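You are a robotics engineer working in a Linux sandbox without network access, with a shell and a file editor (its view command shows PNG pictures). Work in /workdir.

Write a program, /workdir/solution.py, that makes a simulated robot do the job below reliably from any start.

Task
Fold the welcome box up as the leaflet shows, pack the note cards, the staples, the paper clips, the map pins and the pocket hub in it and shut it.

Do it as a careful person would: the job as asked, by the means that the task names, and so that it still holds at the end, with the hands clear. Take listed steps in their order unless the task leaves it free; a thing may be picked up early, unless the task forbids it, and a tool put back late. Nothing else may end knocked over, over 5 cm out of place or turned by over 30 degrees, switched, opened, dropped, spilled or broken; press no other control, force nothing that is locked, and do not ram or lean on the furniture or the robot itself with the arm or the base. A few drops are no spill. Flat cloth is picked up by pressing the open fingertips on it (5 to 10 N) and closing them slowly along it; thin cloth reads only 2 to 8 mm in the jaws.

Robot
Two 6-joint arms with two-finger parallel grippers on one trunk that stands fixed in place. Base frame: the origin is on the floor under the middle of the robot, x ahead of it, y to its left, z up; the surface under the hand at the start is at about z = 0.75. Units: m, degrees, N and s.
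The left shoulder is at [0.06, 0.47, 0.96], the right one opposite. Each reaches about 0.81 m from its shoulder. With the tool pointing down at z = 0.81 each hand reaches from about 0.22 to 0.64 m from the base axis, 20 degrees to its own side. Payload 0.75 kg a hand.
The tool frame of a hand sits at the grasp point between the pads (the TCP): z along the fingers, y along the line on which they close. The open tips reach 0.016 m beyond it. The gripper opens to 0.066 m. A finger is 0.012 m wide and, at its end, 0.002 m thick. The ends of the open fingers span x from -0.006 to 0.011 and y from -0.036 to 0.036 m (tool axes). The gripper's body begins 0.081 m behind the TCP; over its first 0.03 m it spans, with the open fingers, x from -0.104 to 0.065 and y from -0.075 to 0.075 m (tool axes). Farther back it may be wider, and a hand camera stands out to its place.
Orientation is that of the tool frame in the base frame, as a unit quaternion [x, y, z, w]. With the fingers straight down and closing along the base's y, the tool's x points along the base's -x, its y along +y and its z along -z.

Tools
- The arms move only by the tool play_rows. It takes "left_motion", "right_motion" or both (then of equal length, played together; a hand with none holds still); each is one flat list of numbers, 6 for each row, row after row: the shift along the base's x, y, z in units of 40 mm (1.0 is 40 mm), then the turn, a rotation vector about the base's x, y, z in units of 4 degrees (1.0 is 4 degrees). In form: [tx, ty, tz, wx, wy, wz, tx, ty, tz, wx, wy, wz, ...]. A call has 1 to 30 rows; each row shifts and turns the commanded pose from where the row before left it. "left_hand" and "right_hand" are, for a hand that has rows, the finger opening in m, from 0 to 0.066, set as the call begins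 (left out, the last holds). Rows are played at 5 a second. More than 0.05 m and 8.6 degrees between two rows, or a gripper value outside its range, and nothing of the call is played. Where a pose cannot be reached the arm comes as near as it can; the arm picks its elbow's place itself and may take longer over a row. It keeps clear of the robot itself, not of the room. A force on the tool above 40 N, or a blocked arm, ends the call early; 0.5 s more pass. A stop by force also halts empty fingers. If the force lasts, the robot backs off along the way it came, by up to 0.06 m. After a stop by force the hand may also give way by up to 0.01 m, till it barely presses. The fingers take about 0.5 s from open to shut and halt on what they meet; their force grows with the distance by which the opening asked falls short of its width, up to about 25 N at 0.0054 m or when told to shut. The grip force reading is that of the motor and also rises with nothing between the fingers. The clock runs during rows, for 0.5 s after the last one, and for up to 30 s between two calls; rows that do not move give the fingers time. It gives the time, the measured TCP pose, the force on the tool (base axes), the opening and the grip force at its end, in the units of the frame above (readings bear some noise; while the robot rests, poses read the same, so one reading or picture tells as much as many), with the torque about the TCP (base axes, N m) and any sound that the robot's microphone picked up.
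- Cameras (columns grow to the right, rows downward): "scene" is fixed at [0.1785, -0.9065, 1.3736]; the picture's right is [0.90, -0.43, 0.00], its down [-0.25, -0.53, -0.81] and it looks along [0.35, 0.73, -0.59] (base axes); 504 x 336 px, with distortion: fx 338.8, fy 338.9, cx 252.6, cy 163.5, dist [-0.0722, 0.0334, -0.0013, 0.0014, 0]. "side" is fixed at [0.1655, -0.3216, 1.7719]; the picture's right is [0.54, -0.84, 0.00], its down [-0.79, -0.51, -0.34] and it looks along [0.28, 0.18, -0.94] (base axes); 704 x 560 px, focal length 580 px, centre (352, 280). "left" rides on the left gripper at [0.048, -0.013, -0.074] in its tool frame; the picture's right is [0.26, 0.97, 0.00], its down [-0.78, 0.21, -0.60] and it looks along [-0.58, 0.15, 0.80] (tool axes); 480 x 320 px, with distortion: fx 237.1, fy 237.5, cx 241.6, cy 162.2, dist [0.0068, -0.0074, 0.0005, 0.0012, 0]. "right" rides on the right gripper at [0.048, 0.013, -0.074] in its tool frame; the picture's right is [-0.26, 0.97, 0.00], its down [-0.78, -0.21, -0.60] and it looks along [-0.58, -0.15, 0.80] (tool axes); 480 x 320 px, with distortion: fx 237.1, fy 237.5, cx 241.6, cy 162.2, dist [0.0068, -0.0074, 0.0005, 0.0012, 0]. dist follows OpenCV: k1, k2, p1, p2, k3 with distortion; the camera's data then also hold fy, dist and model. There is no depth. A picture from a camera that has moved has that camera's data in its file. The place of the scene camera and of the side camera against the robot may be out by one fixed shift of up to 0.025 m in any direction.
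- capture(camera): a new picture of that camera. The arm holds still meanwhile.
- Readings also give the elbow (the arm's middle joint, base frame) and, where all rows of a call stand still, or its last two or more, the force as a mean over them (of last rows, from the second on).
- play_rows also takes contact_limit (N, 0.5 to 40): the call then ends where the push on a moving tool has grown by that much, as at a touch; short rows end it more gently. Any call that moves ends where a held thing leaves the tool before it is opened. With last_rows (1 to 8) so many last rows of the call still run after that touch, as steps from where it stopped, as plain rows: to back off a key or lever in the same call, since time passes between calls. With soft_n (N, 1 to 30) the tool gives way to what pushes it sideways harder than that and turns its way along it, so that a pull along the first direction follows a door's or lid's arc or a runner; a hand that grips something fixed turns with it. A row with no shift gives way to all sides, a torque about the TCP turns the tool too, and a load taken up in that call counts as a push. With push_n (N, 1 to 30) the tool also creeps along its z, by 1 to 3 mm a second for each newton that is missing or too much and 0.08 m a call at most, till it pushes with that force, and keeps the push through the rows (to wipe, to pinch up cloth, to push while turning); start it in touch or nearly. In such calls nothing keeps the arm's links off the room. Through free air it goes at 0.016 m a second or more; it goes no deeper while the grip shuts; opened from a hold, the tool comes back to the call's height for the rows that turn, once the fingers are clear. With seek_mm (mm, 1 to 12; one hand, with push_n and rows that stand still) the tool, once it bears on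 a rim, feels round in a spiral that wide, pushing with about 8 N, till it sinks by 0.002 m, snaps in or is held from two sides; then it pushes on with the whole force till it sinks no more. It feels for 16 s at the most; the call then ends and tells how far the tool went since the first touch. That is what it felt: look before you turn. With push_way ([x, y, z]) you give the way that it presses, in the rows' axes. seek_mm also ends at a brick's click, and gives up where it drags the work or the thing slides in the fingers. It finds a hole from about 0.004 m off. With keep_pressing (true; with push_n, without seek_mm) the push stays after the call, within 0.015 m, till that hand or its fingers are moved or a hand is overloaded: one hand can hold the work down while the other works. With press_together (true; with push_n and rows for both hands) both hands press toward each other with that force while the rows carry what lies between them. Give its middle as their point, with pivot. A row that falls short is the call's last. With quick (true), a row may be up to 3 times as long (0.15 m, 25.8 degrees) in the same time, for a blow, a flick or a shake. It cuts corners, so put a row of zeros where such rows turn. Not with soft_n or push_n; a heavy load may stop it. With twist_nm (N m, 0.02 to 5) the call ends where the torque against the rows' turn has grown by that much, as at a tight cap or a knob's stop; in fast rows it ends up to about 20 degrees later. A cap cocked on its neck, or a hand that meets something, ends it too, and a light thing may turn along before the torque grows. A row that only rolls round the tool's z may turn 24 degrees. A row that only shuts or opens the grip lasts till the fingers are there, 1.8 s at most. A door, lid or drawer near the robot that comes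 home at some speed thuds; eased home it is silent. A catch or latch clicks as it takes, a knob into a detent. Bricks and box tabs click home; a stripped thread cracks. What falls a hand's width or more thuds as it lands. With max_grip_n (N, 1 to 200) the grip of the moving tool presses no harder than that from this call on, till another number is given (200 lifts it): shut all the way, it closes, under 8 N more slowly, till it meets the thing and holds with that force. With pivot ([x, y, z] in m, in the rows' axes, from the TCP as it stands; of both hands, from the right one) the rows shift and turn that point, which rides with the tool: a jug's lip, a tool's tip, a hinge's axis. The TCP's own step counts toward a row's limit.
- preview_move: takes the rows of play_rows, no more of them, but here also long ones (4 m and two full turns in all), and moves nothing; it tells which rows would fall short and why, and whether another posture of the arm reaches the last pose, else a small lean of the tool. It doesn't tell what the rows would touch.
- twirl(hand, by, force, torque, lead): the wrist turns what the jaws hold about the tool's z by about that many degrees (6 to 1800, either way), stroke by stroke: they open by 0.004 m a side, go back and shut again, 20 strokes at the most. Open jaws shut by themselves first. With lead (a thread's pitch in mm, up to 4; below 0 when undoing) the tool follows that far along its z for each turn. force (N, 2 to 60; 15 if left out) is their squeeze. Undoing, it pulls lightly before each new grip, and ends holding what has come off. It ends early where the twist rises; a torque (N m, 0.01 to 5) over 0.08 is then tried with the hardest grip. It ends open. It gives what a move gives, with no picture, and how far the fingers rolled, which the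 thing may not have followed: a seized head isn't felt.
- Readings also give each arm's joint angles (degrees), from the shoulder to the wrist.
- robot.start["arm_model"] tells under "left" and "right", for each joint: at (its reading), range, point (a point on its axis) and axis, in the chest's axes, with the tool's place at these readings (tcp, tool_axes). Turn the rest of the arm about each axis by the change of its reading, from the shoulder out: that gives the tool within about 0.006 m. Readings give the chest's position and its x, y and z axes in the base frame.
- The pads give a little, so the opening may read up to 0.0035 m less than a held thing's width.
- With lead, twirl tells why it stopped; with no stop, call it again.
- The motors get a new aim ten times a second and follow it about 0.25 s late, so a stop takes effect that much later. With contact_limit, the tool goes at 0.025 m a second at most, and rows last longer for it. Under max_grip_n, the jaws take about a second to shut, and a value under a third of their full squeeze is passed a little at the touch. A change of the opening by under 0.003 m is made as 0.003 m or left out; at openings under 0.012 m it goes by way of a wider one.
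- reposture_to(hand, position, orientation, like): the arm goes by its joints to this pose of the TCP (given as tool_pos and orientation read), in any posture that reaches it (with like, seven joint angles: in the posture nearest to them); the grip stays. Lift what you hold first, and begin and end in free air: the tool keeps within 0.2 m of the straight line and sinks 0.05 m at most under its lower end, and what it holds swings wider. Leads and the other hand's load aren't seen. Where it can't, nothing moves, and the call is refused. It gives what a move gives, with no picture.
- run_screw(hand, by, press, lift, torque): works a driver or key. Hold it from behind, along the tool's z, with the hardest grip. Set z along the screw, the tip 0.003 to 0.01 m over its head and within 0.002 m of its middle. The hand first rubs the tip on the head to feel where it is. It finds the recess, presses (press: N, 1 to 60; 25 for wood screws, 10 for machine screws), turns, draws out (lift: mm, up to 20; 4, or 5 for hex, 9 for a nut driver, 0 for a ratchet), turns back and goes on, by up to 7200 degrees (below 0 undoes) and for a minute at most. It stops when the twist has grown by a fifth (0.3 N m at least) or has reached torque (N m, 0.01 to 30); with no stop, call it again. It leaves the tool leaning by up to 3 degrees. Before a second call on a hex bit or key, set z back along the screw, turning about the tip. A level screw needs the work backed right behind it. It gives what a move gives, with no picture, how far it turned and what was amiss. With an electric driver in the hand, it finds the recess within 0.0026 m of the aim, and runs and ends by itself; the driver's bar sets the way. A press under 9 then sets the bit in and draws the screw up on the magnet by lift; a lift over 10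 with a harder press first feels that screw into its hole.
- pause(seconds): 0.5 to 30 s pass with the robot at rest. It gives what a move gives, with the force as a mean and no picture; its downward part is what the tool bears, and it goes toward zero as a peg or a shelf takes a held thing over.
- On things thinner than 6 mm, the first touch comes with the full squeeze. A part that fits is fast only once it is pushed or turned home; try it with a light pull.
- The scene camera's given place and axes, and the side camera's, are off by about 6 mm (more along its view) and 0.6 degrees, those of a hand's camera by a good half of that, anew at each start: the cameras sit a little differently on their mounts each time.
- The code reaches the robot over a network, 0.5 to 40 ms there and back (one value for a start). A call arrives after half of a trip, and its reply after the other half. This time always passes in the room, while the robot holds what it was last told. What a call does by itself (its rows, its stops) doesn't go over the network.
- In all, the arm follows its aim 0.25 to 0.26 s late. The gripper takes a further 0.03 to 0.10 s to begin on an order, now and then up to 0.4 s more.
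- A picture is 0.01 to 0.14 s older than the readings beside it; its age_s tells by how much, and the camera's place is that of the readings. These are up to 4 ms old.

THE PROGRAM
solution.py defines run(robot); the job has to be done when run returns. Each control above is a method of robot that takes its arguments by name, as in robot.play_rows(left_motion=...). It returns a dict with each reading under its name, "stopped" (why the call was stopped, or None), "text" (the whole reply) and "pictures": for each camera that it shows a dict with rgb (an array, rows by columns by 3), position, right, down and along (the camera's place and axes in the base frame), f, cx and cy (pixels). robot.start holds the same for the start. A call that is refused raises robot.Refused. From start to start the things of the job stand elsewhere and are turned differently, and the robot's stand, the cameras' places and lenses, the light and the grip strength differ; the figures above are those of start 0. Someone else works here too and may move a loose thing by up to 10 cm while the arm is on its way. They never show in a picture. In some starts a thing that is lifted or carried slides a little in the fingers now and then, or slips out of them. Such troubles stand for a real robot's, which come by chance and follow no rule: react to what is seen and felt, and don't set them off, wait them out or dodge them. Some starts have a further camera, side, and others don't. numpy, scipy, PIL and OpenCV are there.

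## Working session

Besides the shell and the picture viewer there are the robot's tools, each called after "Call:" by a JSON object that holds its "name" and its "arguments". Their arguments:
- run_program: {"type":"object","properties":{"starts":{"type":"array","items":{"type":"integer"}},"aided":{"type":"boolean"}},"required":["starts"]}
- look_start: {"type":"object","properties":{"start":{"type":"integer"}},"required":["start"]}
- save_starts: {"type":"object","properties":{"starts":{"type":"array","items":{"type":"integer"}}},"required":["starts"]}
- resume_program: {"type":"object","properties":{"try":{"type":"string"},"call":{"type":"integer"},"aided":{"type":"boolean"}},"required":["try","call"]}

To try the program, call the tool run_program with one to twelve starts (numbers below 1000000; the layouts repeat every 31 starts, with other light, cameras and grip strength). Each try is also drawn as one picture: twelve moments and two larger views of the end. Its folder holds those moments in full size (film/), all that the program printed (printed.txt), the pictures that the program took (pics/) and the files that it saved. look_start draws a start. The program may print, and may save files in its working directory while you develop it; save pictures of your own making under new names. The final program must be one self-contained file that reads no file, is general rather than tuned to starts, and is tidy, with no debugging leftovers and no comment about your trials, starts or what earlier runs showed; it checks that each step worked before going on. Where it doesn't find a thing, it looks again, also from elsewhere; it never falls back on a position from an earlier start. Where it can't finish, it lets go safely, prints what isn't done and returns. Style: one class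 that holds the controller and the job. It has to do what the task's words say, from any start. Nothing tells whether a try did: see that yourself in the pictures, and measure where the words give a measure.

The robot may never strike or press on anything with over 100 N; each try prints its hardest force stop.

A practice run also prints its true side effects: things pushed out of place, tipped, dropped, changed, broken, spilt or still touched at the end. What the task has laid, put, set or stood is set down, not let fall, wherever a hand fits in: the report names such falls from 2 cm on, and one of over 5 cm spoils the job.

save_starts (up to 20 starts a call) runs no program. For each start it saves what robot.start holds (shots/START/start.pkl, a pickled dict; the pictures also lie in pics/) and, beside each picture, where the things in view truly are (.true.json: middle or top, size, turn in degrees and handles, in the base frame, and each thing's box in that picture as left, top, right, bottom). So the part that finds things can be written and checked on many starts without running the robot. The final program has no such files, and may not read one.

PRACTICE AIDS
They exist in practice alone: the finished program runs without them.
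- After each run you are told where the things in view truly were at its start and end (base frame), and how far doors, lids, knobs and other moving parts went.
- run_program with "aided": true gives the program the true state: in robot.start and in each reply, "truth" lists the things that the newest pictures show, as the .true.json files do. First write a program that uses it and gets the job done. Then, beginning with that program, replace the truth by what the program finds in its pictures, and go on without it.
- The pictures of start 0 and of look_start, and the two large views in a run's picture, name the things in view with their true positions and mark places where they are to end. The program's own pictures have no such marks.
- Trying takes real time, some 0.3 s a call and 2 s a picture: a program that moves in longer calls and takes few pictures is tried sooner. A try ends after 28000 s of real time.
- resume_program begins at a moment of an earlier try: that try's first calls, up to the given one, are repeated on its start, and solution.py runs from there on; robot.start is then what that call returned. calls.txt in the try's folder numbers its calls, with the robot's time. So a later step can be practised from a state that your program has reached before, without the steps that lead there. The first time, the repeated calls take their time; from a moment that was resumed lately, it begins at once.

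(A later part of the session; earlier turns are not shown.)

```bash
cd /workdir && cat p/3see.py
```

```text
    # ------------------------------------------------------------------ seeing

    def snap(self, camera):
        """A new picture; one from a hand gets its true place, and the fingers are blanked out."""
        view = view_of(self.call("capture", camera=camera)["pictures"][camera])
        if camera in self.arm:
            view.hand, view.q, view.read = camera, self.read_joints(camera), view.pose
            view.seat = inverse(self.read_pose(camera)) @ view.read
            points = hand_points(round(self.opening(camera), 3))[0]
            for side in (1, -1):
                finger = apply(self.read_pose(camera), points[(side * points[:, 1] >= 0) & (points[:, 2] > -0.06)])
                cv2.fillConvexPoly(view.hidden, cv2.convexHull(np.int32(project(view, finger))), np.nan)
            view.shade, view.pose = view.shade + view.hidden, self.true_camera(view)
        return view

    def true_camera(self, view):
        arm = self.arm[view.hand]
        return arm.mount @ forward(view.hand, view.q + arm.offset) @ inverse(forward(view.hand, view.q)) @ view.read @ arm.eye

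    def viewpoints(self, hand, target, distances, swings=(0,)):
        """Joint angles at which the hand's camera sees a point of the room past the fingers."""
        found = []
        for distance, tilt, swing, roll in product(distances, (-15, 5, 25, 40, 52), swings, range(-150, 151, 30)):
            q = joints_for(hand, leaning(hand, target, tilt, roll, swing) @ pose((0, 0, TIP - distance)) @ inverse(SIGHT))
            easy = joint_room(q) > 15 and q[4] > rad(20) and (abs(q[:4]) < rad([75, 90, 135, 110])).all()
            if easy and self.room(hand, [q], WIDE) > 0.025:
                found.append(q)
        return found

    def peer(self, hand, target, distance, above, tried=()):
        """A picture of a point from as nearly above another as the arm easily gets, and unlike the tried views."""
        options = [q for q in self.viewpoints(hand, target, (distance, distance + 0.06)) if all(norm(q - view.q) > 0.8 for view in tried)]
        if not options:
            raise Trouble(f"the {hand} hand gets no new view")
        q = min(options, key=lambda q: norm(q - self.arm[hand].q) + 8 * norm((forward(hand, q) @ SIGHT)[:2, 3] - above[:2]))
        self.travel(hand, forward(hand, q), opening=WIDE, max_grip_n=200)
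        return self.snap(hand)

    def survey(self):
        """Finds the blank, and learns from pictures of it how far the joints and the hands' cameras are off."""
        for hand in SHOULDER:
            self.sync(hand)
        for attempt in range(3):
            for hand in SHOULDER:
                self.park(hand)
            scene = self.snap("side" if attempt == 1 and "side" in self.robot.start["pictures"] else "scene")
            places = [pose((0.45, 0, TABLE), rot_z(rad(a))) for a in range(0, 360, 2)]
            self.place = search_box(scene, places, self.angle, np.array([0.2, 0.45]), 0.004)[0]
            views = [view for hand in SHOULDER for view in self.circle_blank(hand)]
            if self.calibrate(views):
                rough = search_box(scene, [self.place], self.angle, 0.06, 0.004)[0]
                scene.pose = self.place @ inverse(rough) @ scene.pose
                scene.pose = fit_box(scene, self.place, self.angle, doubts_of(0.01, 0.5, 0, 0)).camera
                self.map_table(views + [scene])
                return self.map_table(views + [scene, self.peer(nearer_hand(self.tray), self.tray[:3, 3], 0.36, self.tray[:3, 3])])
        raise Trouble("the blank isn't to be found")

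    def circle_blank(self, hand):
        """Pictures of the flat blank from postures that are far apart."""
        target = min(apply(self.place, [(0, -0.03, 0), (0, 0.06, 0)]), key=lambda point: norm(point - SHOULDER[hand]))
        options = [q for q in self.viewpoints(hand, target, (0.28, 0.38, 0.45), (-60, 0, 60)) if forward(hand, q)[2, 3] > TABLE + 0.17]
        chosen, views = options[:1], []
        while 0 < len(chosen) < 8:
            chosen.append(max(options, key=lambda q: norm((q - chosen) * (1, 1, 1, 1, 1, 0.6), axis=1).min()))
        for q in sorted(chosen, key=lambda q: q[5]):
            with suppress(Trouble):
                self.travel(hand, forward(hand, q), opening=WIDE)
                views.append(self.snap(hand))
        self.park(hand)
        return views

    def place_view(self, view):
        """Works out from where against the flat blank a picture was taken; tells whether that came out clearly."""
        view.pose = self.true_camera(view)
        places = [self.place @ pose((0, 0, z), rot_matrix(rad(turn)))
                  for z, *turn in product((0, -0.013, 0.013), (0, -3.5, 3.5), (0, -3.5, 3.5), range(-8, 9, 2))]
        view.pose = self.place @ inverse(search_box(view, places, self.angle, 0.09, 0.003)[0]) @ view.pose
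        for _ in range(2):
            fit = fit_box(view, self.place, self.angle, doubts_of(0.02, 3.5, 0, 0))
            view.pose = fit.camera
        spread = np.linalg.inv(fit.known[:6, :6] + np.eye(6)) + np.diag(doubts_of(0.0007, 0.13, 0, 0)[:6] ** 2)
        view.from_blank, view.trust = inverse(self.place) @ fit.camera, np.linalg.cholesky(np.linalg.inv(spread))
        return fit.hits > 35 and fit.share > 0.58

    def calibrate(self, views):
        """Fits the arms' mounts and zero errors, the cameras' seats and the blank's place; tells if the views agree."""
        def misses(x):
            self.place = rough @ pose((*0.03 * x[:2], 0), rot_z(0.03 * x[2]))
            for (hand, arm), own in zip(self.arm.items(), x[3:].reshape(2, 6, 3)):
                arm.offset = np.r_[0.012 * own[0], 0.04 * own[1]]
                arm.eye = pose((0.004, 0.004, 0.006) * own[2], rot_matrix(0.006 * own[3]))
                arm.mount = pose(SHOULDER[hand] + (0.007, 0.007, 0.003) * own[4], rot_matrix(0.006 * own[5])) @ pose(-SHOULDER[hand])
            errors = [inverse(self.place @ view.from_blank) @ self.true_camera(view) for view in placed]
            return np.reshape([np.r_[E[:3, 3], rot_vector(E[:3, :3])] @ view.trust for E, view in zip(errors, placed)], (-1, 6))

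        def all_misses(x):
            return np.r_[x, misses(x).ravel(), np.ravel([project(own[0], CORNERS, own[0].seat @ self.arm[own[0].hand].eye) - pixels
                                                         for own, pixels in zip(by_hand, corners)])]

        rough, placed = self.place, []
        by_hand = [own for own in ([view for view in views if view.hand == hand] for hand in SHOULDER) if len(own) > 3]
        corners = [finger_corners(own) for own in by_hand]
        for _ in range(2):
            placed += [view for view in views if not any(view is other for other in placed) and self.place_view(view)]
            while placed:
                off = norm(misses(least_squares(all_misses, np.zeros(39), method="lm").x), axis=1)
                if off.max() < 7:
                    break
                del placed[off.argmax()]
        self.p("cal", *off.round().astype(int))
        for view in views:
            view.pose = self.true_camera(view)
        return all(sum(view.hand == hand for view in placed) >= 5 for hand in SHOULDER)

    def map_table(self, views):
        """Finds the table's near edge and the tray: what is dark from everywhere isn't the table's top."""
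        cell, low = 0.004, np.array([0.1, -0.7])
        points = grid(low, (0.85, 0.7), cell)
        around = apply(self.place, grid((-0.13, -0.16), (0.13, 0.3), 0.01, 0))
        lights, ys = [], np.linspace(-0.6, 0.3, 90)
        for view in views:
            white = view.rgb.min(2)
            level = max(np.percentile(np.nan_to_num(sample(white, project(view, around))), 88), np.percentile(white, 88))
            lights.append(sample(white, project(view, points)) / level)
        light, lights = np.fmax.reduce(lights), np.float32(lights)
        steps = np.clip(np.log((lights[:, 2:] + 0.01) / (lights[:, :-2] + 0.01)), -0.1, 0.15) * (np.minimum(lights[:, 2:], lights[:, :-2]) > 0.3)
        steps = np.nansum(steps, 0)  # only an edge at the table's height is at one place in all views
        steps -= gaussian_filter1d(steps, 3, axis=0)
        steps *= outside(apply(inverse(self.place), points[1:-1]), (-0.15, -0.16, -1), (0.15, 0.29, 1)) > 0.005

        def rise(line):
            return np.nansum(sample(steps, np.dstack([ys - low[1], np.polyval(line, ys) - low[0] - cell]) / cell))

        self.near_limit = ys, np.polyval(max(product(np.arange(-0.2, 0.22, 0.005), np.arange(0.08, self.place[0, 3] - 0.05, 0.002)), key=rise), ys)
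        self.light = steps, rise
        dark = np.float32(light < 0.65) * (points[..., 0] > np.interp(points[..., 1], *self.near_limit))
        spots, window = [], grid((-0.2, -0.2), (0.201, 0.201), cell, 0)
        for turn in rad(range(0, 180, 2)):
            gap = outside(window @ rot_z(turn), -TRAY, TRAY)
            match = cv2.filter2D(dark, -1, np.float32(np.clip(-gap / 0.006, -1, 1) * (gap < 0.02)))
            match = cv2.blur(match, (5, 5)) * (norm(points - self.place[:3, 3], axis=2) < 0.5) * (points[..., 0] < 0.62)
            spots.append((match.max(), pose(points.reshape(-1, 3)[match.argmax()], rot_z(turn))))
        self.tray = max(spots, key=lambda spot: spot[0])[1]
        self.light += light,

        # The table is known to be free as far back as the blank and the tray lie.
        blank = apply(self.place, grid((-0.149, -0.16), (0.15, 0.3), 0.0149, 0)).reshape(-1, 3)
        taken = np.vstack([blank, apply(self.tray, grid(-TRAY[:2] - 0.03, TRAY[:2] + 0.03, 0.01, 0)).reshape(-1, 3)])
        self.far_limit = ys, [np.max(taken[:, 0] + 0.03 - 0.6 * abs(taken[:, 1] - y), initial=max(0.555, x + 0.33)) for y, x in zip(*self.near_limit)]

    def track(self, view, expected, names, reach, earlier=None):
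        """Fits the box to a picture, starting with and without the named panels, whose angles may have changed."""
        places = [self.place @ pose(R=rot_z(a)) for a in np.arange(-6 * reach, 6.01 * reach, 0.025)]
        fits = []
        for angles in (expected, expected | dict.fromkeys(names, np.nan))[:1 + bool(names)]:
            loose = {name: 0.2 if angle == 0 else 2 for name, angle in angles.items()}
            place = search_box(view, places, angles, reach, 0.002)[0]
            view.place, angles = fit_box(view, place, angles, doubts_of(0.0006, 0.1, 0.005, 2, [*loose.values()])).place, dict(expected)
            for name in names:
                def clarity(angle):
                    return (sum(find_edges(one, one.pose, one.place, angles | {name: angle}, 2.5).clarity for one in (view, earlier) if one)
                            - 0.02 * abs(angle - expected[name]))

                least = max(-50 if "ear" in name else -3, angles[name] - 80)
                angles[name] = max(np.arange(least, min(125, angles[name] + 35), 2.0), key=clarity)
                loose[name] = 2 if face_on(view, angles, name) else 8
            fits.append(fit_box(view, view.place, angles, doubts_of(0.0006, 0.1, 0.005, 2, [*loose.values()])))
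        fit = max(fits, key=lambda fit: fit.hits * fit.share)
        fit.sure = (fit.share > 0.6 and fit.hits > 20 and fit.doubts[6:8].max() < 0.0015
                    and all(doubt < (3.5 if angle > 55 else 7) for doubt, angle in zip(fit.doubts[9:], fit.angles.values())))
        fit.angles |= {name: angle for name, angle in expected.items() if name not in names and not 0 < angle < 75}
        return fit

    def sight(self, hand, target, above, names, states, earlier=None):
        """A view of the box, with the place and the angles that it shows; in doubt, from elsewhere too."""
        views = []
        for distance, reach in ((0.3, 0.035), (0.3, 0.06), (0.38, 0.13), (0.33, 0.13), (0.27, 0.13))[:2 if earlier else 5]:
            views.append(view := self.peer(hand, target, distance, above, views))
            for reach in sorted({reach, max(reach, 0.08)}):
                fit = max((self.track(view, self.angle | state, names, reach, earlier) for state in states), key=lambda fit: fit.hits * fit.share)
                if fit.share > 0.68:
                    break
            if fit.sure:
                view.place, view.angles = fit.place, fit.angles
                return view
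        raise Trouble("the box can't be made out")

    def look(self, hand, *names, states=({},)):
        """Finds the box again, how the named panels stand and which state it is in."""
        frames = panel_frames(self.place, self.angle)
        target = np.mean([apply(frames[name], np.mean(PANELS[name].extent, 0)) for name in ("floor", *names[:1])], 0)
        above = apply(self.crease(names[0], 0, True), (0.04 if "ear" in names[0] else 0.17, 0, 0)) if names else target
        view = self.sight(hand, target, above, names, states)
        self.place = view.place
        if names and face_on(view, view.angles, names[0]):
            toward = partial(bearing, view, view.angles, names[0])
            eyes = [(hand, (forward(hand, q) @ SIGHT)[:3, 3]) for hand in SHOULDER for q in self.viewpoints(hand, target, (0.3, 0.36))]
            hand, eye = min(eyes, key=lambda eye: toward(eye[1]) @ toward())
            with suppress(Trouble):
                slanted = self.sight(hand, target, eye, names, states, view)
                view.angles |= {name: slanted.angles[name] for name in names}
        self.angle = view.angles
        return view
```

```bash
cd /workdir && cat p/4job.py
```

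```text
    # ------------------------------------------------------------------ moving and holding the box

    def crease(self, name, along=0.0, turned=False):
        """The frame on a panel's crease, fixed to its parent or turned with it: x outward, z toward the inside."""
        panel = PANELS[name]
        return panel_frames(self.place, self.angle)[name if turned else panel.parent] @ panel.crease @ pose((0, along, 0))

    def arrange(self, plan):
        """Slides the box, in one or two moves, to the nearest place where the plan finds a good way; gives that way."""
        rim = on_panels(pose(), self.angle, EDGES.panel[::3], EDGES.middle[::3])
        search = partial(self.search_places, rim)
        for slack in (0, 8, 16, 24, 32):
            found = search(plan, slack, 1.8) or search(plan, slack, 0.7)
            if found and found.place is self.place:
                self.make_room(found.way.hand, found.way.path)
                return found.way
            if not found and (far := search(plan, slack, 1, False)):
                found = search(lambda: self.free_to(far.place, rim) and self.shift_way(far.place), 24, 1.8)
            if not found or found.place is self.place:
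                break
            self.shift_box(found.place)
        raise Trouble("there is no place where the hands get at the box")

    def box_room(self, place, rim):
        """How far the box stays from the furniture and the table's edge at a place."""
        return min(self.furniture_room(apply(place, rim), TABLE + 0.02) - 0.01,
                   self.table_room(apply(place, [(0, -0.08, 0), (0, 0.08, 0)])).min() - 0.045)

    def free_to(self, place, rim):
        """Tells whether the box is no more cramped on the direct way to a place than where it is."""
        least = min(0, self.box_room(self.place, rim)) - 0.003
        return all(self.box_room(blend(self.place, place, s), rim) >= least for s in (0.5, 0.25, 0.75, 0.12, 0.37, 0.63, 0.88))

    def search_places(self, rim, plan, slack, stride, direct=True):
        """Tries the places that the box can be slid to, nearest first, skipping those within a stride of a bad one."""
        here, turns = self.place, rad(range(-176, 177, 8) if self.handles() else range(-24, 25, 8))
        moves = np.array(list(product(np.arange(-16, 17) * 0.015, np.arange(-13, 14) * 0.03, turns)))
        costs = 3 * moves.any(1) + norm(moves * SHIFT_COST, axis=1) + 15 * (abs(here[1, 3] + moves[:, 1]) - abs(here[1, 3]))
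        least, skip, found, best = min(0, self.box_room(here, rim)), np.zeros(len(moves), bool), None, 2 * POOR
        for i in (i for i in np.argsort(costs) if not skip[i]):
            (x, y, turn), stays = moves[i], not moves[i].any()
            if GOOD - slack - costs[i] <= best:
                break
            place = here if stays else pose((x, y, 0)) @ here @ pose(R=rot_z(turn))
            if (room := self.box_room(place, rim)) < least - 0.03:
                skip |= abs(moves - moves[i]) @ (1, 1, 0.3) < least - room
            if room < least or direct and not self.free_to(place, rim):
                continue
            cost = 0 if stays else costs[i] + 300 * max(0, -room)
            self.place, self.bar = place, max(POOR, best + cost - 4)
            way = plan()
            self.place, self.bar = here, POOR
            if not way or direct and not stays and not self.shift_way(place):
                skip |= norm((moves - moves[i]) * SHIFT_COST, axis=1) < stride
            elif (score := min(way.score + slack * stays, GOOD - slack) - cost) > best:
                found, best = Rec(place=place, way=way), score
            else:
                skip |= norm((moves - moves[i]) * SHIFT_COST, axis=1) < 0.6 * stride
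        return found

    def handles(self):
        """The sides that stand well enough to be gripped."""
        return [name for name in ("left side", "right side") if self.angle[name] > 75]

    def shift_way(self, goal):
        """To take a standing side near its top, or else to press on the blank, and to slide the box to a place."""
        if self.handles():
            grips = [tip_at(self.crease(name, 0, True), (0.022, 0, 0), axes((-1, lean, -0.1), (0, 0, side)))
                     for name, side, lean in product(self.handles(), (1, -1), (0, -0.5, 0.5))]
            ways = [Rec(hand=hand, grip=grip, cost=20 + 20 * grip[2, 2]) for hand, grip in product(SHOULDER, grips)]
        else:  # the farther off its middle the blank is dragged, the more it turns
            middle, move = np.array([0, 0.055, BOARD]), inverse(self.place) @ goal
            slide = apply(move, middle) - middle
            point = middle + 0.045 * heading(move) * np.cross(slide, (0, 0, 1)) / (slide @ slide + 1e-6)
            ways = [Rec(hand=hand, grip=leaning(hand, apply(self.place, point + (x, 0, 0.0001 * tilt)), tilt), cost=0.1 * tilt + 150 * abs(x))
                    for hand, tilt, x in product(SHOULDER, (0, 20, 35), (0, 0.06, -0.06)) if (abs(point - middle + (x, 0, 0)) < (0.065, 0.19, 1)).all()]
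        return self.best(ways, lambda way, s: blend(self.place, goal, s) @ inverse(self.place) @ way.grip, np.linspace([0], 1, 9), 0.03)

    def shift_box(self, goal):
        way = self.shift_way(goal)
        if not way:
            raise Trouble("neither hand can slide the box")
        hand = way.hand
        self.park(OTHER[hand])
        self.travel(hand, pose((0, 0, 0.04)) @ way.grip, opening=0.03 if self.handles() else WIDE, max_grip_n=200)
        self.move(hand, way.grip, speed=0.05)
        if self.handles():
            self.stay(hand, opening=0)
            self.move(hand, *way.poses[1:], speed=0.07, spin=18)
            self.stay(hand, opening=0.024)
        else:
            self.press(hand, 10)
            self.move(hand, *way.poses[1:], speed=0.05, force=3.3 * unit((way.poses[-1] - way.grip)[:3, 3]) - (0, 0, 10))
            self.stay(hand, 2, force=(0, 0, -10))
        self.place = goal
        self.let_go(hand, 0.045)
        self.look(hand)

    def holds_at(self, points):
        """The ways in which a hand could hold the box down at one of these points of it."""
        return [Rec(hand=hand, down=leaning(hand, point + (0, 0, 0.008 * np.sin(rad(tilt))), tilt, 0, swing), cost=0.05 * tilt + 0.4 * i)
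                for hand, (i, point), tilt, swing in product(SHOULDER, enumerate(apply(self.place, points)), (10, 28, 38, 46, 54), (0, -30, 30, -60, 60))]

    @staticmethod
    def over(hold, height):
        return pose((0, 0, height)) @ hold.down

    def hold_down(self, hold, newtons):
        self.travel(hold.hand, self.over(hold, 0.02), opening=0.02, max_grip_n=200)
        self.move(hold.hand, hold.down, speed=0.04)
        self.press(hold.hand, newtons)

    def let_go(self, hand, height=0.08):
        """Takes the load off the fingertips without dragging them, and lifts them."""
        start = self.aim(hand)
        inward = unit((SHOULDER[hand] - start[:3, 3]) * (1, 1, 0))
        for lift in ((0, 0, height), (0, 0, height) + 0.3 * height * inward, (0, 0, 0.025), (0, 0, 0.012)):
            poses = [pose((0, 0, z)) @ start for z in (0.0005, 0.001, 0.0015, 0.002, 0.003, 0.006, 0.012) if self.arm[hand].force.any()]
            if joint_path(hand, in_rows(start, poses + [pose(lift) @ start], 0.1, 30), self.arm[hand].q):
                break
        self.move(hand, *poses, pose(lift) @ start, force=(0, 0, 0))

    # ------------------------------------------------------------------ folding

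    def stance(self, way, pin, opening, tilt, z=0.0):
        """One fingertip on the card beside a crease, the other out over the panel, tilted toward the first."""
        z += BOARD / 2 + 0.0015 * np.sin(rad(tilt))
        R, tip = axes((0, 0, -1), (way.side, 0, 0)), (0, -way.side * opening / 2, TIP)
        T = tip_at(way.frame, (-pin, 0, z), rot_y(-rad(tilt)) @ R, tip)
        for _ in range(3 if way.planar and tilt > 0 else 0):
            out = way.frame[:3, :3].T @ (T[:3, 3] - SHOULDER[way.hand])
            lean = np.arctan(out[1] / out[0] * np.sin(rad(tilt)))
            T = tip_at(way.frame, (-pin, 0, z + 0.0055 * abs(np.sin(lean))), rot_y(-rad(tilt)) @ rot_x(lean) @ R, tip)
        return T

    def pinch_way(self, name):
        """To roll a panel over with one hand."""
        frame, ways = self.crease(name), []
        if self.table_room(apply(self.place, [(0, 0, 0), (0, 0.1, 0)]) - 0.045 * frame[:3, 0]).min() < 0.025:
            return None  # a stroke may slide the box that way
        for hand, side, planar in product(SHOULDER, (1, -1), (False, True)):
            out = frame[:3, :3].T @ (frame[:3, 3] - SHOULDER[hand])
            if not planar or abs(out[1]) < 0.4 * out[0]:
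                ways.append(Rec(hand=hand, frame=frame, side=side, planar=planar, cost=2 * planar))
        steps = [(0.015, WIDE, 0, 0.06), (0.015, WIDE, -3), (0.019, 0.055, 25), (0.019, 0.055, 50), (0.038, 0.025, 50),
                 (0.057, 0.025, 46) if "side" in name else (0.05, 0.025, 42)]
        return self.best(ways, self.stance, steps, 0.05)

    def fold(self, name, least, goal):
        """Rolls a panel over, stroke by stroke, till it stays at the least angle or beyond."""
        length = apply(inverse(PANELS[name].crease), np.c_[PANELS[name].outline, PANELS[name].outline[:, 0]])[:, 0].max()
        hold, strokes = goal / KEEP, 0
        while (angle := self.angle[name]) < least:
            if (strokes := strokes + 1) > 10:
                raise Trouble(f"the {name} doesn't stay up")
            way = self.arrange(lambda: self.pinch_way(name))
            self.stroke(way, max(0, angle), length + 0.047 * (name == "wall top"), 134 if "side" in name and angle < 63 else hold)
            self.angle[name] = min(goal, angle + 15 if angle < 6 else angle + 29)
            self.look(way.hand, name)
            self.p(name, f"hold {hold:.0f} set {self.angle[name]:.1f} score {way.score:.0f}")
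            if angle > 0.8 * goal:
                hold = min(170, hold + (goal - self.angle[name]) / KEEP)

    def stroke(self, way, angle, length, goal):
        """One finger pins the card inside the crease; the other takes the panel by its edge and rolls it over."""
        hand, fresh, slides, reach = way.hand, angle < 8, angle > 52, length * np.cos(rad(angle))
        pin = min(1.1 * length, WIDE - reach - 0.009) if slides else min(0.019, WIDE - reach - 0.0045)
        span = min(WIDE, pin + max(0, reach) + 0.009)
        most = deg(np.arcsin(min(0.766, 0.73 * length / pin))) if slides else min(50, goal - angle - 7)
        bite = jaw_gap(length, pin, angle, 0)
        least = min(jaw_gap(length, pin, goal, most) - 0.001, length - 0.004)
        load = 17 if slides else 21

        def stance(opening, tilt, z=0.0):
            return self.stance(way, pin + 0.002 * fresh, opening, tilt, z)

        def on_table(opening, tilt, gap=-0.003, z=0.0):
            return self.stance(way, opening - reach - gap, opening, tilt, z + max(0, -BOARD - opening * rad(tilt)))

        def roll():
            down, extra, usual = load, 0, np.clip(self.reading[hand + "_ft_force"][2], load, load + 3)
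            for shares in np.split(np.linspace(0, 1, 25) ** 0.85, (5, 10, 14, 18, 22)):
                tilts = most * np.minimum(1, shares / (0.6 if slides else 1))
                stiff = fresh and tilts[0] < 30  # a fresh crease resists most as it gives, and more when hurried
                span, grip = self.opening(hand), dict(max_grip_n=11 - tilts[-1] / 10 if length > 0.05 else 12 if stiff else 10)
                if tilts[0]:
                    down = np.clip(down + 0.8 * (usual + extra - self.reading[hand + "_ft_force"][2]), 12, load)
                extra = 3 * (stiff and length < 0.05)
                if slides:  # it tilts before it shuts, so that the finger pushes high up on the panel
                    bend = np.interp(shares[-1], (0, 0.6, 1), (min(84, angle + 12), min(goal, most + 80), goal))
                    asked = max(least, jaw_gap(length, pin, bend, tilts[-1]) - 0.0015)
                    grip = dict(opening=asked, max_grip_n=18 if shares[-1] < 1 else 200)
                spans = np.linspace(span, asked + 0.002 if slides else span - 0.002, len(tilts))
                self.move(hand, *map(stance, spans, tilts), spin=5 if stiff else 30,
                          force=(0, 0, -down - extra) - way.frame[:3, 0] * (5 if stiff else 0 if slides else tilts[-1] / 20), **grip)
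                self.note(hand, f"tilt {tilts[-1]:.0f}")
                if fresh and self.reading[hand + "_grasp_force"] < 1.5 and self.opening(hand) < length - 0.002:
                    return  # the edge has slipped off the finger
            self.wait(7)

        if fresh:  # the jaws are to bite just as the outer fingertip leaves the table
            self.travel(hand, on_table(span, -4.2, 0.004, 0.025), 0.8, opening=span, max_grip_n=200)
            self.move(hand, on_table(span, -4.2, 0.004, 0.005), speed=0.06)
            self.move(hand, on_table(span, -4.2, 0.004, -0.001), on_table(span, -4.2), speed=0.012)
            self.press(hand, load + 2)
            self.move(hand, *map(on_table, np.linspace(span, bite, 4)[1:], (-3.4, -2.2, -1)), opening=max(least, bite - 0.02), max_grip_n=10)
        else:
            self.travel(hand, stance(span, 0, 0.012 + length * np.sin(rad(angle))), 0.8, opening=span, max_grip_n=200)
            self.move(hand, stance(span, 0, 0.004), speed=0.06)
            self.move(hand, stance(span, 0), speed=0.02)
            self.press(hand, load + 1)
            if not slides:
                self.move(hand, stance(bite, 0), speed=0.007, opening=max(least, bite - 0.02), max_grip_n=10)
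        self.await_jaws(hand)
        self.note(hand, f"closed pin {pin:.3f}")
        with suppress(Trouble):  # a stop only ends the stroke early
            roll()
        x, _, z = way.frame[:3, :3].T @ self.aim(hand)[:3, 2]
        self.stay(hand, force=0.5 * self.arm[hand].force)
        for tilts in np.split(deg(abs(np.arctan2(x, -z))) * np.r_[1, np.linspace(1, 0, 9)], (2, 4, 6)):
            span = min(WIDE, self.opening(hand) + 0.006 / np.sin(rad(tilts[-1] + 1)))
            self.move(hand, *[stance(span, t) for t in tilts], spin=40, opening=span, max_grip_n=200, force=(0, 0, -7))
        self.let_go(hand, 0.055)

    @staticmethod
    def turned(way, angle, lift=0.0):
        """A grip on a panel that stands at this angle."""
        return pose((0, 0, lift)) @ way.frame @ pose(R=rot_y(-rad(angle))) @ way.grip

    def ear_way(self, name, goal):
        """To take an ear from above and turn it, while the other hand holds the flat end of the box down."""
        frame = self.crease(name)
        up, x = np.sign(frame[2, 1]), np.sign(PANELS[name].crease[0, 3])
        ways = [Rec(hand=hand, frame=frame, cost=0.2 * lean,
                    grip=tip_at(pose(), (0.038 + 0.0006 * lean, up * 0.002, 0), axes((np.tan(rad(lean)), -up, 0), (0, 0, side))))
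                for hand, side, lean in product(SHOULDER, (1, -1), (0, 20) if "front" in name else (0,))]
        points = [(-0.08 * x, -0.165, BOARD), (0, -0.165, BOARD), (0.08 * x, -0.165, BOARD), (-0.06 * x, 0.2, BOARD), (-0.06 * x, 0.26, BOARD)]
        return self.best(ways, self.turned, np.linspace([self.angle[name]], goal, 8), 0, self.holds_at(points))

    def fold_ear(self, name, low, high):
        """Turns an ear past its place, or back from it, till it rests between these angles."""
        goal, over = (low + high) / 2, 0
        for _ in range(5):
            angle = self.angle[name]
            if low <= angle <= high:
                return
            turn = min(168, (goal + over) / KEEP) if angle < low else goal
            way = self.arrange(lambda: self.ear_way(name, turn))
            hand = way.hand
            self.hold_down(way.hold, 14)
            self.travel(hand, self.turned(way, angle, 0.035), 0.83, opening=0.022, max_grip_n=200)
            self.move(hand, self.turned(way, angle), speed=0.06)
            self.stay(hand, opening=0)
            self.move(hand, *[self.turned(way, a, 0.002) for a in np.linspace(angle, turn, 22)], spin=41)
            self.wait(8)
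            self.note(hand, "turned")
            self.move(hand, *[self.turned(way, a, 0.002) for a in np.linspace(turn, goal, 9)[1:]], spin=41)
            self.angle[PANELS[name].parent] = 93.0  # this also sets the side upright again
            way.frame = self.crease(name)
            self.move(hand, self.turned(way, goal), speed=0.015)
            self.stay(hand, opening=0.018)
            self.move(hand, self.turned(way, goal, 0.04))
            self.let_go(way.hold.hand)
            self.angle.update({name: goal, PANELS[name].parent: 89.0})
            self.look(hand, name)
            self.p(name, f"turn {turn:.0f} set {self.angle[name]:.1f} score {way.score:.0f}")
            over += np.clip(goal - self.angle[name], 0, 6)
        raise Trouble(f"the {name} doesn't stay turned in")

    def fold_pair(self, panel, least, goal):
        for name in sorted(("left " + panel, "right " + panel), key=lambda name: -getattr(self.pinch_way(name), "score", -99)):
            self.persist(lambda: self.fold(name, least, goal), name)

    def turn_ears(self):
        for end, low, high in (("back ear", 87, 96), ("front ear", 84, 90)):
            for name in ("left " + end, "right " + end):
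                self.look(nearer_hand(self.place), name)
                self.persist(lambda: self.fold_ear(name, low, high), name)
```

```bash
cd /workdir && cat p/7pack.py && sed -n '/MARK packing the note/,$p' runs/122_start174/out.txt | cut -c1-220 | head -90
```

```text
    # ------------------------------------------------------------------ the goods

    def in_box(self, T):
        return outside(apply(inverse(self.place), T[:3, 3]), (-0.1, -0.075, -1), (0.1, 0.08, 1)) < 0

    def resting(self, T):
        """The level pose under this one, on the box's floor, the tray or the table."""
        on_tray = outside(apply(inverse(self.tray), T[:3, 3])[:2], -TRAY[:2], TRAY[:2]) < 0
        return pose((*T[:2, 3], TABLE + (BOARD if self.in_box(T) else 0.004 * on_tray)), rot_z(heading(T)))

    def spot(self, view, name, near, reach):
        """Where one of the goods shows in a picture, or None."""
        found = find_good(view, GOODS[name], self.resting(near), reach)
        self.score = found.score
        if found.score > (0.42 if reach < 0.01 or self.in_box(found.pose) else 0.53 if GOODS[name].colour else 0.61):
            self.goods[name] = self.resting(found.pose)
            return self.goods[name]

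    def glance(self, name, near, distance, reach):
        """Looks at a place for one of the goods, and notes the others whose places aren't known yet."""
        view = self.peer(nearer_hand(self.tray), near[:3, 3], distance, near[:3, 3])
        for other in GOODS.keys() - self.goods.keys() - {name}:
            self.spot(view, other, near, reach)
        return self.spot(view, name, near, reach)

    def seek(self, name):
        """Looks where one of the goods was, on the tray, in the box and between, till a view aimed at it shows it."""
        ends = [self.tray @ pose((0, y, 0)) for y in (0.08, -0.08)]
        for distance, reach in ((0.28, 0.13), (0.38, 0.22)):
            for near in (self.goods.get(name, self.tray), *ends, self.place, blend(self.tray, self.place, 0.5)):
                with suppress(Trouble):
                    found = self.glance(name, near, distance, reach)
                    if found is not None and norm(found[:2, 3] - near[:2, 3]) > 0.04:
                        found = self.glance(name, found, 0.28, 0.13)
                    if found is not None:
                        return
        raise Trouble(f"the {name} can't be found")

    def grips(self, name, turns, most):
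        """The grips on one of the goods, in its own frame, that a hand reaches with ease."""
        grips = []
        for hand, turn, tilt, lean in product(SHOULDER, turns, (0, 10, -10, 18, -18, 30, -30, 42, -42), (0, 10, -10)):
            grip = tip_at(pose(R=rot_z(rad(turn))), (-0.00022 * tilt, 0, 0.004 + 0.00008 * abs(tilt) + 0.0002 * abs(lean)),
                          rot_x(rad(lean)) @ rot_y(rad(tilt)) @ DOWN, (0.0025, 0, TIP))
            strain = -ease(joints_for(hand, self.goods[name] @ grip))
            if abs(tilt) <= most and strain < 15:
                grips.append(Rec(hand=hand, grip=grip, cost=0.6 * strain + 0.03 * abs(tilt) + 0.4 * abs(lean)))
        return grips

    def carry_way(self, name, grips, goals):
        """To take one of the goods by one of these grips to one of these goals, given with their costs."""
        least = min((grip.cost for grip in grips), default=0)
        ways = [Rec(hand=grip.hand, grip=grip.grip, goal=goal, cost=grip.cost - least + cost) for grip, (cost, goal) in product(grips, goals)]
        return self.best(ways, lambda way, s, z: pose((0, 0, z)) @ blend(self.goods[name], way.goal, s) @ way.grip,
                         [(0, 0.035), (0.25, 0.064), (0.6, 0.064), (1, 0.064), (1, 0.026), (1, 0 if self.in_box(goals[0][1]) else 0.026)], 0.022, touch=TABLE + 0.03)

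    def stand_off(self, way, T):
        """The pose behind a grip from which the hand's camera sees most of the thing at this pose."""
        for aside, back in ((0.016, 0.07), (0, 0.07), (0, 0.055), (-0.01, 0.045)):
            q = joints_for(way.hand, T @ way.grip @ pose((aside, 0, -back)))
            if joint_room(q) > 2 and self.room(way.hand, [q], WIDE) > -0.004:
                return forward(way.hand, q)
        return way.poses[0]

    def carry(self, name, way):
        """Looks at one of the goods once more from close by, takes it and sets it down."""
        hand, width = way.hand, np.abs(way.grip[:2, 1]) @ GOODS[name].size[:2]
        was = self.goods.pop(name)
        self.travel(hand, self.stand_off(way, was), opening=WIDE, max_grip_n=200)
        now = self.spot(self.snap(hand), name, was, 0.007)
        if now is None or norm(now[:3, 3] - was[:3, 3]) > 0.015 or norm(now - was) > 0.3:
            raise Trouble(f"the {name} moved")
        self.move(hand, pose((0, 0, 0.024)) @ now @ way.grip, opening=width + 0.018)
        self.true_up(hand)
        self.move(hand, now @ way.grip, speed=0.04)
        if self.tool(hand)[2, 3] > self.aim(hand)[2, 3] + 0.008:
            raise Trouble(f"a finger came down on the {name}")
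        self.set_down.discard(name)
        self.stay(hand, 3, opening=0, max_grip_n=9)
        self.await_jaws(hand)
        self.note(hand, "gripped")
        for path in (way.poses[:1], way.poses[1:5], [pose((0, 0, -0.001)) @ way.goal @ way.grip]):
            if abs(self.opening(hand) - width) > 0.006:
                raise Trouble(f"the {name} slipped")
            try:
                self.move(hand, *path, speed=0.1 if len(path) > 1 else 0.04)
            except Trouble:  # what is still held goes back to where it lay
                self.travel(hand, now @ way.grip, way.poses[1][2, 3])
                raise
            self.note(hand, "carried")
            if len(path) > 1:
                self.true_up(hand)
        self.stay(hand, 2, opening=width + 0.005)
        self.goods[name] = way.goal
        self.set_down.add(name)
        self.move(hand, way.poses[3], speed=0.06)

    def is_packed(self, name):
        """Tells whether one of the goods was set down in the box, clear of where the lid's wings and flap go."""
        corners = np.array(list(product((-0.5, 0.5), (-0.5, 0.5), [0]))) * GOODS[name].size
        corners = apply(inverse(self.place) @ self.goods[name], corners)
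        return name in self.set_down and outside(corners, (-0.089, -0.067, -1), (0.089, 0.08, 1)).max() < 0

    def bring_nearer(self, name):
        """Sets one of the goods down on a free spot of the tray where the hands get at it better."""
        goals = []
        for x, y, turn in product((-0.035, 0.035), np.linspace(-0.1, 0.1, 7), rad(range(0, 360, 30))):
            T = self.resting(self.tray @ pose((x, y, 0), rot_z(turn)))
            if all(norm(T[:3, 3] - there[:3, 3]) > 0.065 for other, there in self.goods.items() if other != name):
                goals.append((40 * norm(T[:2, 3] - (0.3, 0)) + 12 * abs((T[:3, 3] - SHOULDER[nearer_hand(T)]) @ T[:3, 1]), T))
        way = self.carry_way(name, self.grips(name, range(0, 360, 90 if GOODS[name].size[0] < 0.06 else 180), 42), goals)
        if not way:
            raise Trouble(f"the {name} can't be reached")
        self.carry(name, way)

    def packing_way(self, name):
        """To carry one of the goods to its place, with the box slid to where that is easy."""
        x, y = GOODS[name].berth
        grips = self.grips(name, (0, 180), 18 if y < 0 else 42)
        if not grips:
            raise Trouble(f"the {name} can't be gripped")
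        return self.arrange(lambda: self.carry_way(name, grips, [(0, self.place @ pose((x, y, BOARD), rot_z(turn))) for turn in rad([90, -90])]))

    def pack(self, name):
        """Puts one of the goods in its place in the box."""
        self.seek(name)
        if self.is_packed(name):
            return
        try:
            way = self.packing_way(name)
        except Trouble:
            self.bring_nearer(name)
            way = self.packing_way(name)
        self.p("carry", way.hand, round(way.score), deg(way.grip[:2, 2]).round())
        self.carry(name, way)
        if self.spot(self.look(way.hand), name, way.goal, 0.02) is None or not self.is_packed(name):
            raise Trouble(f"the {name} didn't come to lie in the box")
MARK packing the note cards 993 t 2112.9
995 spot ph 0.49 False 
997 spot ph 0.42 False 
999 spot ph 0.76 -2.7 3.5 0.0 
1001 spot ph 0.84 -4.1 3.7 2.0 
1004 spot ph 0.80 -2.7 1.2 0.0 
1008 TROUBLE the pocket hub slipped pack/pack/bring_nearer/carry
1013 look r  40 0.67 err 2.0 0.1 -0.5 lf-3 lfe-4 @ 0.405 -0.02 193  bw=37
1013 look r  40 0.67 err 2.0 0.2 -0.5 lf-3 lfe-4 @ 0.405 -0.02 193 
1015 spot ph 0.86 -4.0 3.6 1.0 
1018 spot ph 0.72 -6.5 1.9 -4.0 
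1020 TROUBLE a finger came down on the pocket hub pack/pack/bring_nearer/carry
1025 look r  37 0.72 err 1.5 -0.4 -0.4 lf-3 lfe-4 @ 0.405 -0.02 193 
1027 spot ph 0.85 -0.2 2.0 0.0 
1031 spot ph 0.67 -5.9 2.2 2.0 
1033 TROUBLE a finger came down on the pocket hub pack/pack/bring_nearer/carry
1038 look r  39 0.70 err 1.3 -0.3 -0.4 lf-3 lfe-4 @ 0.405 -0.02 193 
1040 spot ph 0.84 -4.2 2.4 0.0 
1043 spot ph 0.67 -6.3 1.6 0.0 
1045 TROUBLE a finger came down on the pocket hub pack/pack/bring_nearer/carry
1048 NOT DONE a finger came down on the pocket hub persist/pack/pack/bring_nearer/carry
END @ 0.405 -0.02 193  fw=89 wt=95 bw=37 rbe=91 rlw=92 lf=54 llw=96 clicks 2
real 2336 cpu 147 sim 2218.2 calls 1054
```

```bash
cd /workdir && cat t39.py; python3 t39.py 122_start174 left 1000 1046 | cut -c1-200; python3 t39.py 122_start174 right 1000 1046 | cut -c1-200; cat t36.py; grep -n "GOODS" p/1geom.py p/1see.py | head; grep "spot ph" runs/122_start174/out.txt
```

```text
import pickle,sys
from solution import *
C=pickle.load(open(f'runs/{sys.argv[1]}/calls.pkl','rb')); h=sys.argv[2]
for c in C:
    if int(sys.argv[3])<=c['n']<=int(sys.argv[4]):
        a=c[h]; print(c['n'],c['control'][:4],c['where'][-1][0],forward(h,a['q'])[:3,3].round(3),((forward(h,a['q'])-forward(h,a['aim']))[:3,3]*1000).round(),np.round(a['F']),a['op'],a['g'],str(c['stop'])[:40])
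1000 play travel [0.562 0.152 0.929] [-3. -3. -2.] [ 5. -3. -1.] 0.0659 0.1 None
1001 capt snap [0.562 0.152 0.929] [-3. -3. -2.] [ 5. -3. -1.] 0.0659 0.1 None
1002 play travel [0.608 0.179 0.839] [ 3.  3. -1.] [0. 0. 1.] 0.0659 0.0 None
1003 play travel [0.607 0.18  0.817] [ 1.  4. -0.] [ 1. -0.  1.] 0.0659 0.1 None
1004 capt snap [0.607 0.18  0.817] [ 1.  4. -0.] [ 1. -0.  1.] 0.0659 0.1 None
1005 play carry [0.646 0.125 0.8  ] [-1. -5. -0.] [-4.  3.  2.] 0.0659 0.0 None
1006 play carry [0.648 0.124 0.782] [ 1. -6.  6.] [0. 0. 2.] 0.0659 0.2 None
1007 play carry [0.648 0.124 0.783] [ 1. -7.  6.] [-1. -0.  6.] 0.0462 7.5 None
1008 play await_jaws [0.648 0.124 0.783] [ 1. -7.  6.] [-1.  0.  5.] 0.0462 7.4 None
1009 play back_off [0.648 0.124 0.782] [ 1. -6.  6.] [-1.  0.  1.] 0.0582 0.1 None
1010 play back_off [0.622 0.154 0.815] [-0. -1.  2.] [ 5. -3. -2.] 0.0582 0.1 None
1011 play let_go [0.622 0.155 0.856] [-1.  1.  3.] [ 0. -1. -3.] 0.0582 0.0 None
1012 play travel [0.622 0.155 0.857] [-1.  1.  3.] [ 2. -1. -2.] 0.0582 0.1 None
1013 capt snap [0.622 0.155 0.857] [-1.  1.  3.] [ 2. -1. -2.] 0.0582 0.1 None
1014 play travel [0.565 0.153 0.934] [-1.  0.  3.] [ 1. -0. -2.] 0.0659 0.1 None
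1015 capt snap [0.565 0.153 0.934] [-1.  0.  3.] [ 1. -0. -2.] 0.0659 0.1 None
1016 play travel [0.611 0.186 0.836] [ 1. -0. -4.] [-0.  0.  1.] 0.0659 0.1 None
1017 play travel [0.61  0.187 0.817] [-1.  0.  1.] [ 1. -0.  1.] 0.0659 0.0 None
1018 capt snap [0.61  0.187 0.817] [-1.  0.  1.] [ 1. -0.  1.] 0.0659 0.0 None
1019 play carry [0.646 0.138 0.799] [ 0. -2.  1.] [-5.  2.  1.] 0.0659 0.0 None
1020 play carry [0.648 0.134 0.787] [ 3. -5. 12.] [-6.  2.  7.] 0.0659 0.0 None
1021 play back_off [0.648 0.134 0.787] [ 3. -5. 12.] [-5.  1.  6.] 0.0659 0.0 None
1022 play back_off [0.626 0.168 0.813] [-0.  1.  1.] [ 5. -2. -2.] 0.0659 0.0 None
1023 play let_go [0.627 0.169 0.855] [0. 2. 3.] [-1. -0. -2.] 0.0659 0.0 None
1024 play travel [0.627 0.169 0.855] [0. 2. 3.] [ 2. -2. -2.] 0.0659 0.1 None
1025 capt snap [0.627 0.169 0.855] [0. 2. 3.] [ 2. -2. -2.] 0.0659 0.1 None
1026 play travel [0.606 0.149 0.946] [-1.  1. -0.] [-6.  4. -1.] 0.0659 0.1 None
1027 capt snap [0.606 0.149 0.946] [-1.  1. -0.] [-6.  4. -1.] 0.0659 0.1 None
1028 play travel [0.609 0.176 0.85 ] [  1. -17.  10.] [ 4. -2. -2.] 0.0659 0.1 None
1029 play travel [0.611 0.194 0.84 ] [2. 2. 0.] [ 4. -2. -2.] 0.0659 0.1 None
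1030 play travel [0.609 0.194 0.814] [-0.  1. -2.] [ 0. -1.  2.] 0.0659 0.1 None
1031 capt snap [0.609 0.194 0.814] [-0.  1. -2.] [ 0. -1.  2.] 0.0659 0.1 None
1032 play carry [0.639 0.145 0.8  ] [-3. -4.  1.] [-5.  3.  2.] 0.0659 0.0 None
1033 play carry [0.645 0.142 0.787] [ 3. -7. 12.] [-4.  1.  7.] 0.0659 0.1 None
1034 play back_off [0.645 0.142 0.787] [ 3. -7. 12.] [-4.  1.  7.] 0.0659 0.0 None
1035 play back_off [0.621 0.175 0.814] [2. 2. 2.] [ 5. -2. -3.] 0.0659 0.1 None
1036 play let_go [0.621 0.176 0.854] [3. 3. 2.] [ 1. -0. -3.] 0.0659 0.1 None
1037 play travel [0.621 0.176 0.855] [2. 3. 3.] [ 1. -0. -2.] 0.0659 0.0 None
1038 capt snap [0.621 0.176 0.855] [2. 3. 3.] [ 1. -0. -2.] 0.0659 0.0 None
1039 play travel [0.559 0.17  0.933] [1. 1. 3.] [ 0. -1. -2.] 0.0659 0.1 None
1040 capt snap [0.559 0.17  0.933] [1. 1. 3.] [ 0. -1. -2.] 0.0659 0.1 None
1041 play travel [0.604 0.203 0.838] [ 2.  3. -2.] [0. 0. 1.] 0.0659 0.0 None
1042 play travel [0.603 0.204 0.817] [1. 4. 1.] [ 0. -0.  1.] 0.0659 0.0 None
1043 capt snap [0.603 0.204 0.817] [1. 4. 1.] [ 0. -0.  1.] 0.0659 0.0 None
1044 play carry [0.637 0.152 0.799] [-3. -5.  0.] [-4.  1.  1.] 0.0659 0.0 None
1045 play carry [0.644 0.15  0.787] [ 3. -7. 12.] [-5.  1.  8.] 0.0659 0.1 None
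1046 play back_off [0.644 0.15  0.787] [ 4. -7. 12.] [-4.  1.  8.] 0.0659 0.1 None
1000 play travel [ 0.327 -0.423  0.977] [-0.  0.  1.] [3. 0. 1.] 0.0659 0.1 None
1001 capt snap [ 0.327 -0.423  0.977] [-0.  0.  1.] [3. 0. 1.] 0.0659 0.1 None
1002 play travel [ 0.327 -0.423  0.977] [-0.  0.  1.] [4. 0. 1.] 0.0659 0.1 None
1003 play travel [ 0.327 -0.423  0.977] [-0.  0.  1.] [3. 0. 1.] 0.0659 0.1 None
1004 capt snap [ 0.327 -0.423  0.977] [-0.  0.  1.] [3. 0. 1.] 0.0659 0.1 None
1005 play carry [ 0.327 -0.423  0.977] [-0.  0.  1.] [3. 1. 0.] 0.0659 0.1 None
1006 play carry [ 0.327 -0.423  0.977] [-0.  0.  1.] [2. 0. 1.] 0.0659 0.0 None
1007 play carry [ 0.327 -0.423  0.977] [-0.  0.  1.] [3. 0. 1.] 0.0659 0.1 None
1008 play await_jaws [ 0.327 -0.423  0.977] [-0.  0.  1.] [3. 0. 2.] 0.0659 0.0 None
1009 play back_off [ 0.327 -0.423  0.977] [-0.  0.  1.] [2. 1. 1.] 0.0659 0.0 None
1010 play back_off [ 0.327 -0.423  0.977] [-0.  0.  1.] [ 2. -0.  1.] 0.0659 0.1 None
1011 play let_go [ 0.327 -0.423  0.977] [-0.  0.  1.] [3. 1. 2.] 0.0659 0.1 None
1012 play travel [ 0.373 -0.096  0.951] [-2. -2.  0.] [-2. -3. -0.] 0.0659 0.0 None
1013 capt snap [ 0.373 -0.096  0.951] [-2. -2.  0.] [-2. -3. -0.] 0.0659 0.0 None
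1014 play travel [ 0.373 -0.095  0.952] [-2. -2.  1.] [-3. -3. -0.] 0.0659 0.0 None
1015 capt snap [ 0.373 -0.095  0.952] [-2. -2.  1.] [-3. -3. -0.] 0.0659 0.0 None
1016 play travel [ 0.373 -0.095  0.952] [-2. -2.  1.] [-2. -3. -0.] 0.0659 0.0 None
1017 play travel [ 0.373 -0.095  0.952] [-2. -2.  1.] [-3. -3. -1.] 0.0659 0.1 None
1018 capt snap [ 0.373 -0.095  0.952] [-2. -2.  1.] [-3. -3. -1.] 0.0659 0.1 None
1019 play carry [ 0.373 -0.095  0.952] [-2. -2.  1.] [-4. -3. -1.] 0.0659 0.1 None
1020 play carry [ 0.373 -0.095  0.952] [-2. -2.  1.] [-4. -4. -0.] 0.0659 0.0 None
1021 play back_off [ 0.373 -0.095  0.952] [-2. -2.  1.] [-2. -3. -1.] 0.0659 0.1 None
1022 play back_off [ 0.373 -0.095  0.952] [-2. -2.  1.] [-2. -3.  0.] 0.0659 0.0 None
1023 play let_go [ 0.373 -0.095  0.952] [-2. -2.  1.] [-3. -3. -1.] 0.0659 0.0 None
1024 play travel [ 0.375 -0.095  0.952] [0. 0. 1.] [ 1.  1. -0.] 0.0659 0.0 None
1025 capt snap [ 0.375 -0.095  0.952] [0. 0. 1.] [ 1.  1. -0.] 0.0659 0.0 None
1026 play travel [ 0.374 -0.095  0.952] [0. 0. 1.] [ 1.  1. -1.] 0.0659 0.1 None
1027 capt snap [ 0.374 -0.095  0.952] [0. 0. 1.] [ 1.  1. -1.] 0.0659 0.1 None
1028 play travel [ 0.374 -0.095  0.952] [0. 0. 1.] [ 1.  1. -0.] 0.0659 0.1 None
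1029 play travel [ 0.374 -0.095  0.952] [0. 0. 1.] [ 1.  2. -0.] 0.0659 0.1 None
1030 play travel [ 0.374 -0.095  0.952] [0. 0. 1.] [ 2.  2. -1.] 0.0659 0.0 None
1031 capt snap [ 0.374 -0.095  0.952] [0. 0. 1.] [ 2.  2. -1.] 0.0659 0.0 None
1032 play carry [ 0.374 -0.095  0.952] [0. 0. 1.] [ 2.  0. -1.] 0.0659 0.0 None
1033 play carry [ 0.374 -0.095  0.952] [0. 0. 1.] [ 1.  2. -1.] 0.0659 0.0 None
1034 play back_off [ 0.374 -0.095  0.952] [0. 0. 1.] [ 1.  1. -1.] 0.0659 0.0 None
1035 play back_off [ 0.374 -0.095  0.952] [0. 0. 1.] [1. 1. 0.] 0.0659 0.1 None
1036 play let_go [ 0.374 -0.095  0.952] [0. 0. 1.] [ 1.  1. -1.] 0.0659 0.0 None
1037 play travel [ 0.374 -0.095  0.951] [0. 0. 0.] [4. 3. 1.] 0.0659 0.1 None
1038 capt snap [ 0.374 -0.095  0.951] [0. 0. 0.] [4. 3. 1.] 0.0659 0.1 None
1039 play travel [ 0.374 -0.095  0.951] [0. 0. 0.] [ 4.  3. -1.] 0.0659 0.1 None
1040 capt snap [ 0.374 -0.095  0.951] [0. 0. 0.] [ 4.  3. -1.] 0.0659 0.1 None
1041 play travel [ 0.374 -0.095  0.951] [0. 0. 0.] [ 5.  3. -1.] 0.0659 0.0 None
1042 play travel [ 0.374 -0.095  0.951] [0. 0. 0.] [4. 3. 0.] 0.0659 0.1 None
1043 capt snap [ 0.374 -0.095  0.951] [0. 0. 0.] [4. 3. 0.] 0.0659 0.1 None
1044 play carry [ 0.374 -0.095  0.951] [0. 0. 0.] [ 3.  4. -0.] 0.0659 0.0 None
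1045 play carry [ 0.374 -0.095  0.951] [0. 0. 0.] [2. 3. 1.] 0.0659 0.1 None
1046 play back_off [ 0.374 -0.095  0.951] [0. 0. 0.] [3. 2. 1.] 0.0659 0.0 None
import pickle,sys,cv2,numpy as np
from solution import *
L=pickle.load(open(f'runs/{sys.argv[1]}/log.pkl','rb'))
ims=[]
for e in L:
    if e['tag'] in sys.argv[2:]:
        v=view_of(e['pic']); im=np.uint8(v.rgb.clip(0,255))[...,::-1].copy()
        for name,near,reach,P in e.get('spots',[])[:1]:
            v.pose=P; f=find_good(v,GOODS[name],near,reach)
            for T,c in((near,(255,0,0)),(f.pose,(0,0,255))):
                s=np.array(GOODS[name].size)
                px=project(v,apply(T,np.array([(-.5,-.5,1),(.5,-.5,1),(.5,.5,1),(-.5,.5,1)])*s))
                for p in px: cv2.circle(im,tuple(int(x) for x in p),3,c,1)
            cv2.putText(im,f"{e['tag']} {name} {f.score:.2f}",(5,15),0,.5,(0,0,255))
        ims.append(im)
while len(ims)%2: ims.append(0*ims[0])
cv2.imwrite('v/a.png',np.vstack([np.hstack(ims[i:i+2]) for i in range(0,len(ims),2)]))
p/1geom.py:50:GOODS = {"map pins": Rec(size=(0.048, 0.036, 0.02), colour=(0.42, 0.32, -0.85), berth=(0.054, 0.0405)),
995 spot ph 0.49 False 
997 spot ph 0.42 False 
999 spot ph 0.76 -2.7 3.5 0.0 
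1001 spot ph 0.84 -4.1 3.7 2.0 
1004 spot ph 0.80 -2.7 1.2 0.0 
1015 spot ph 0.86 -4.0 3.6 1.0 
1018 spot ph 0.72 -6.5 1.9 -4.0 
1027 spot ph 0.85 -0.2 2.0 0.0 
1031 spot ph 0.67 -5.9 2.2 2.0 
1040 spot ph 0.84 -4.2 2.4 0.0 
1043 spot ph 0.67 -6.3 1.6 0.0 
```

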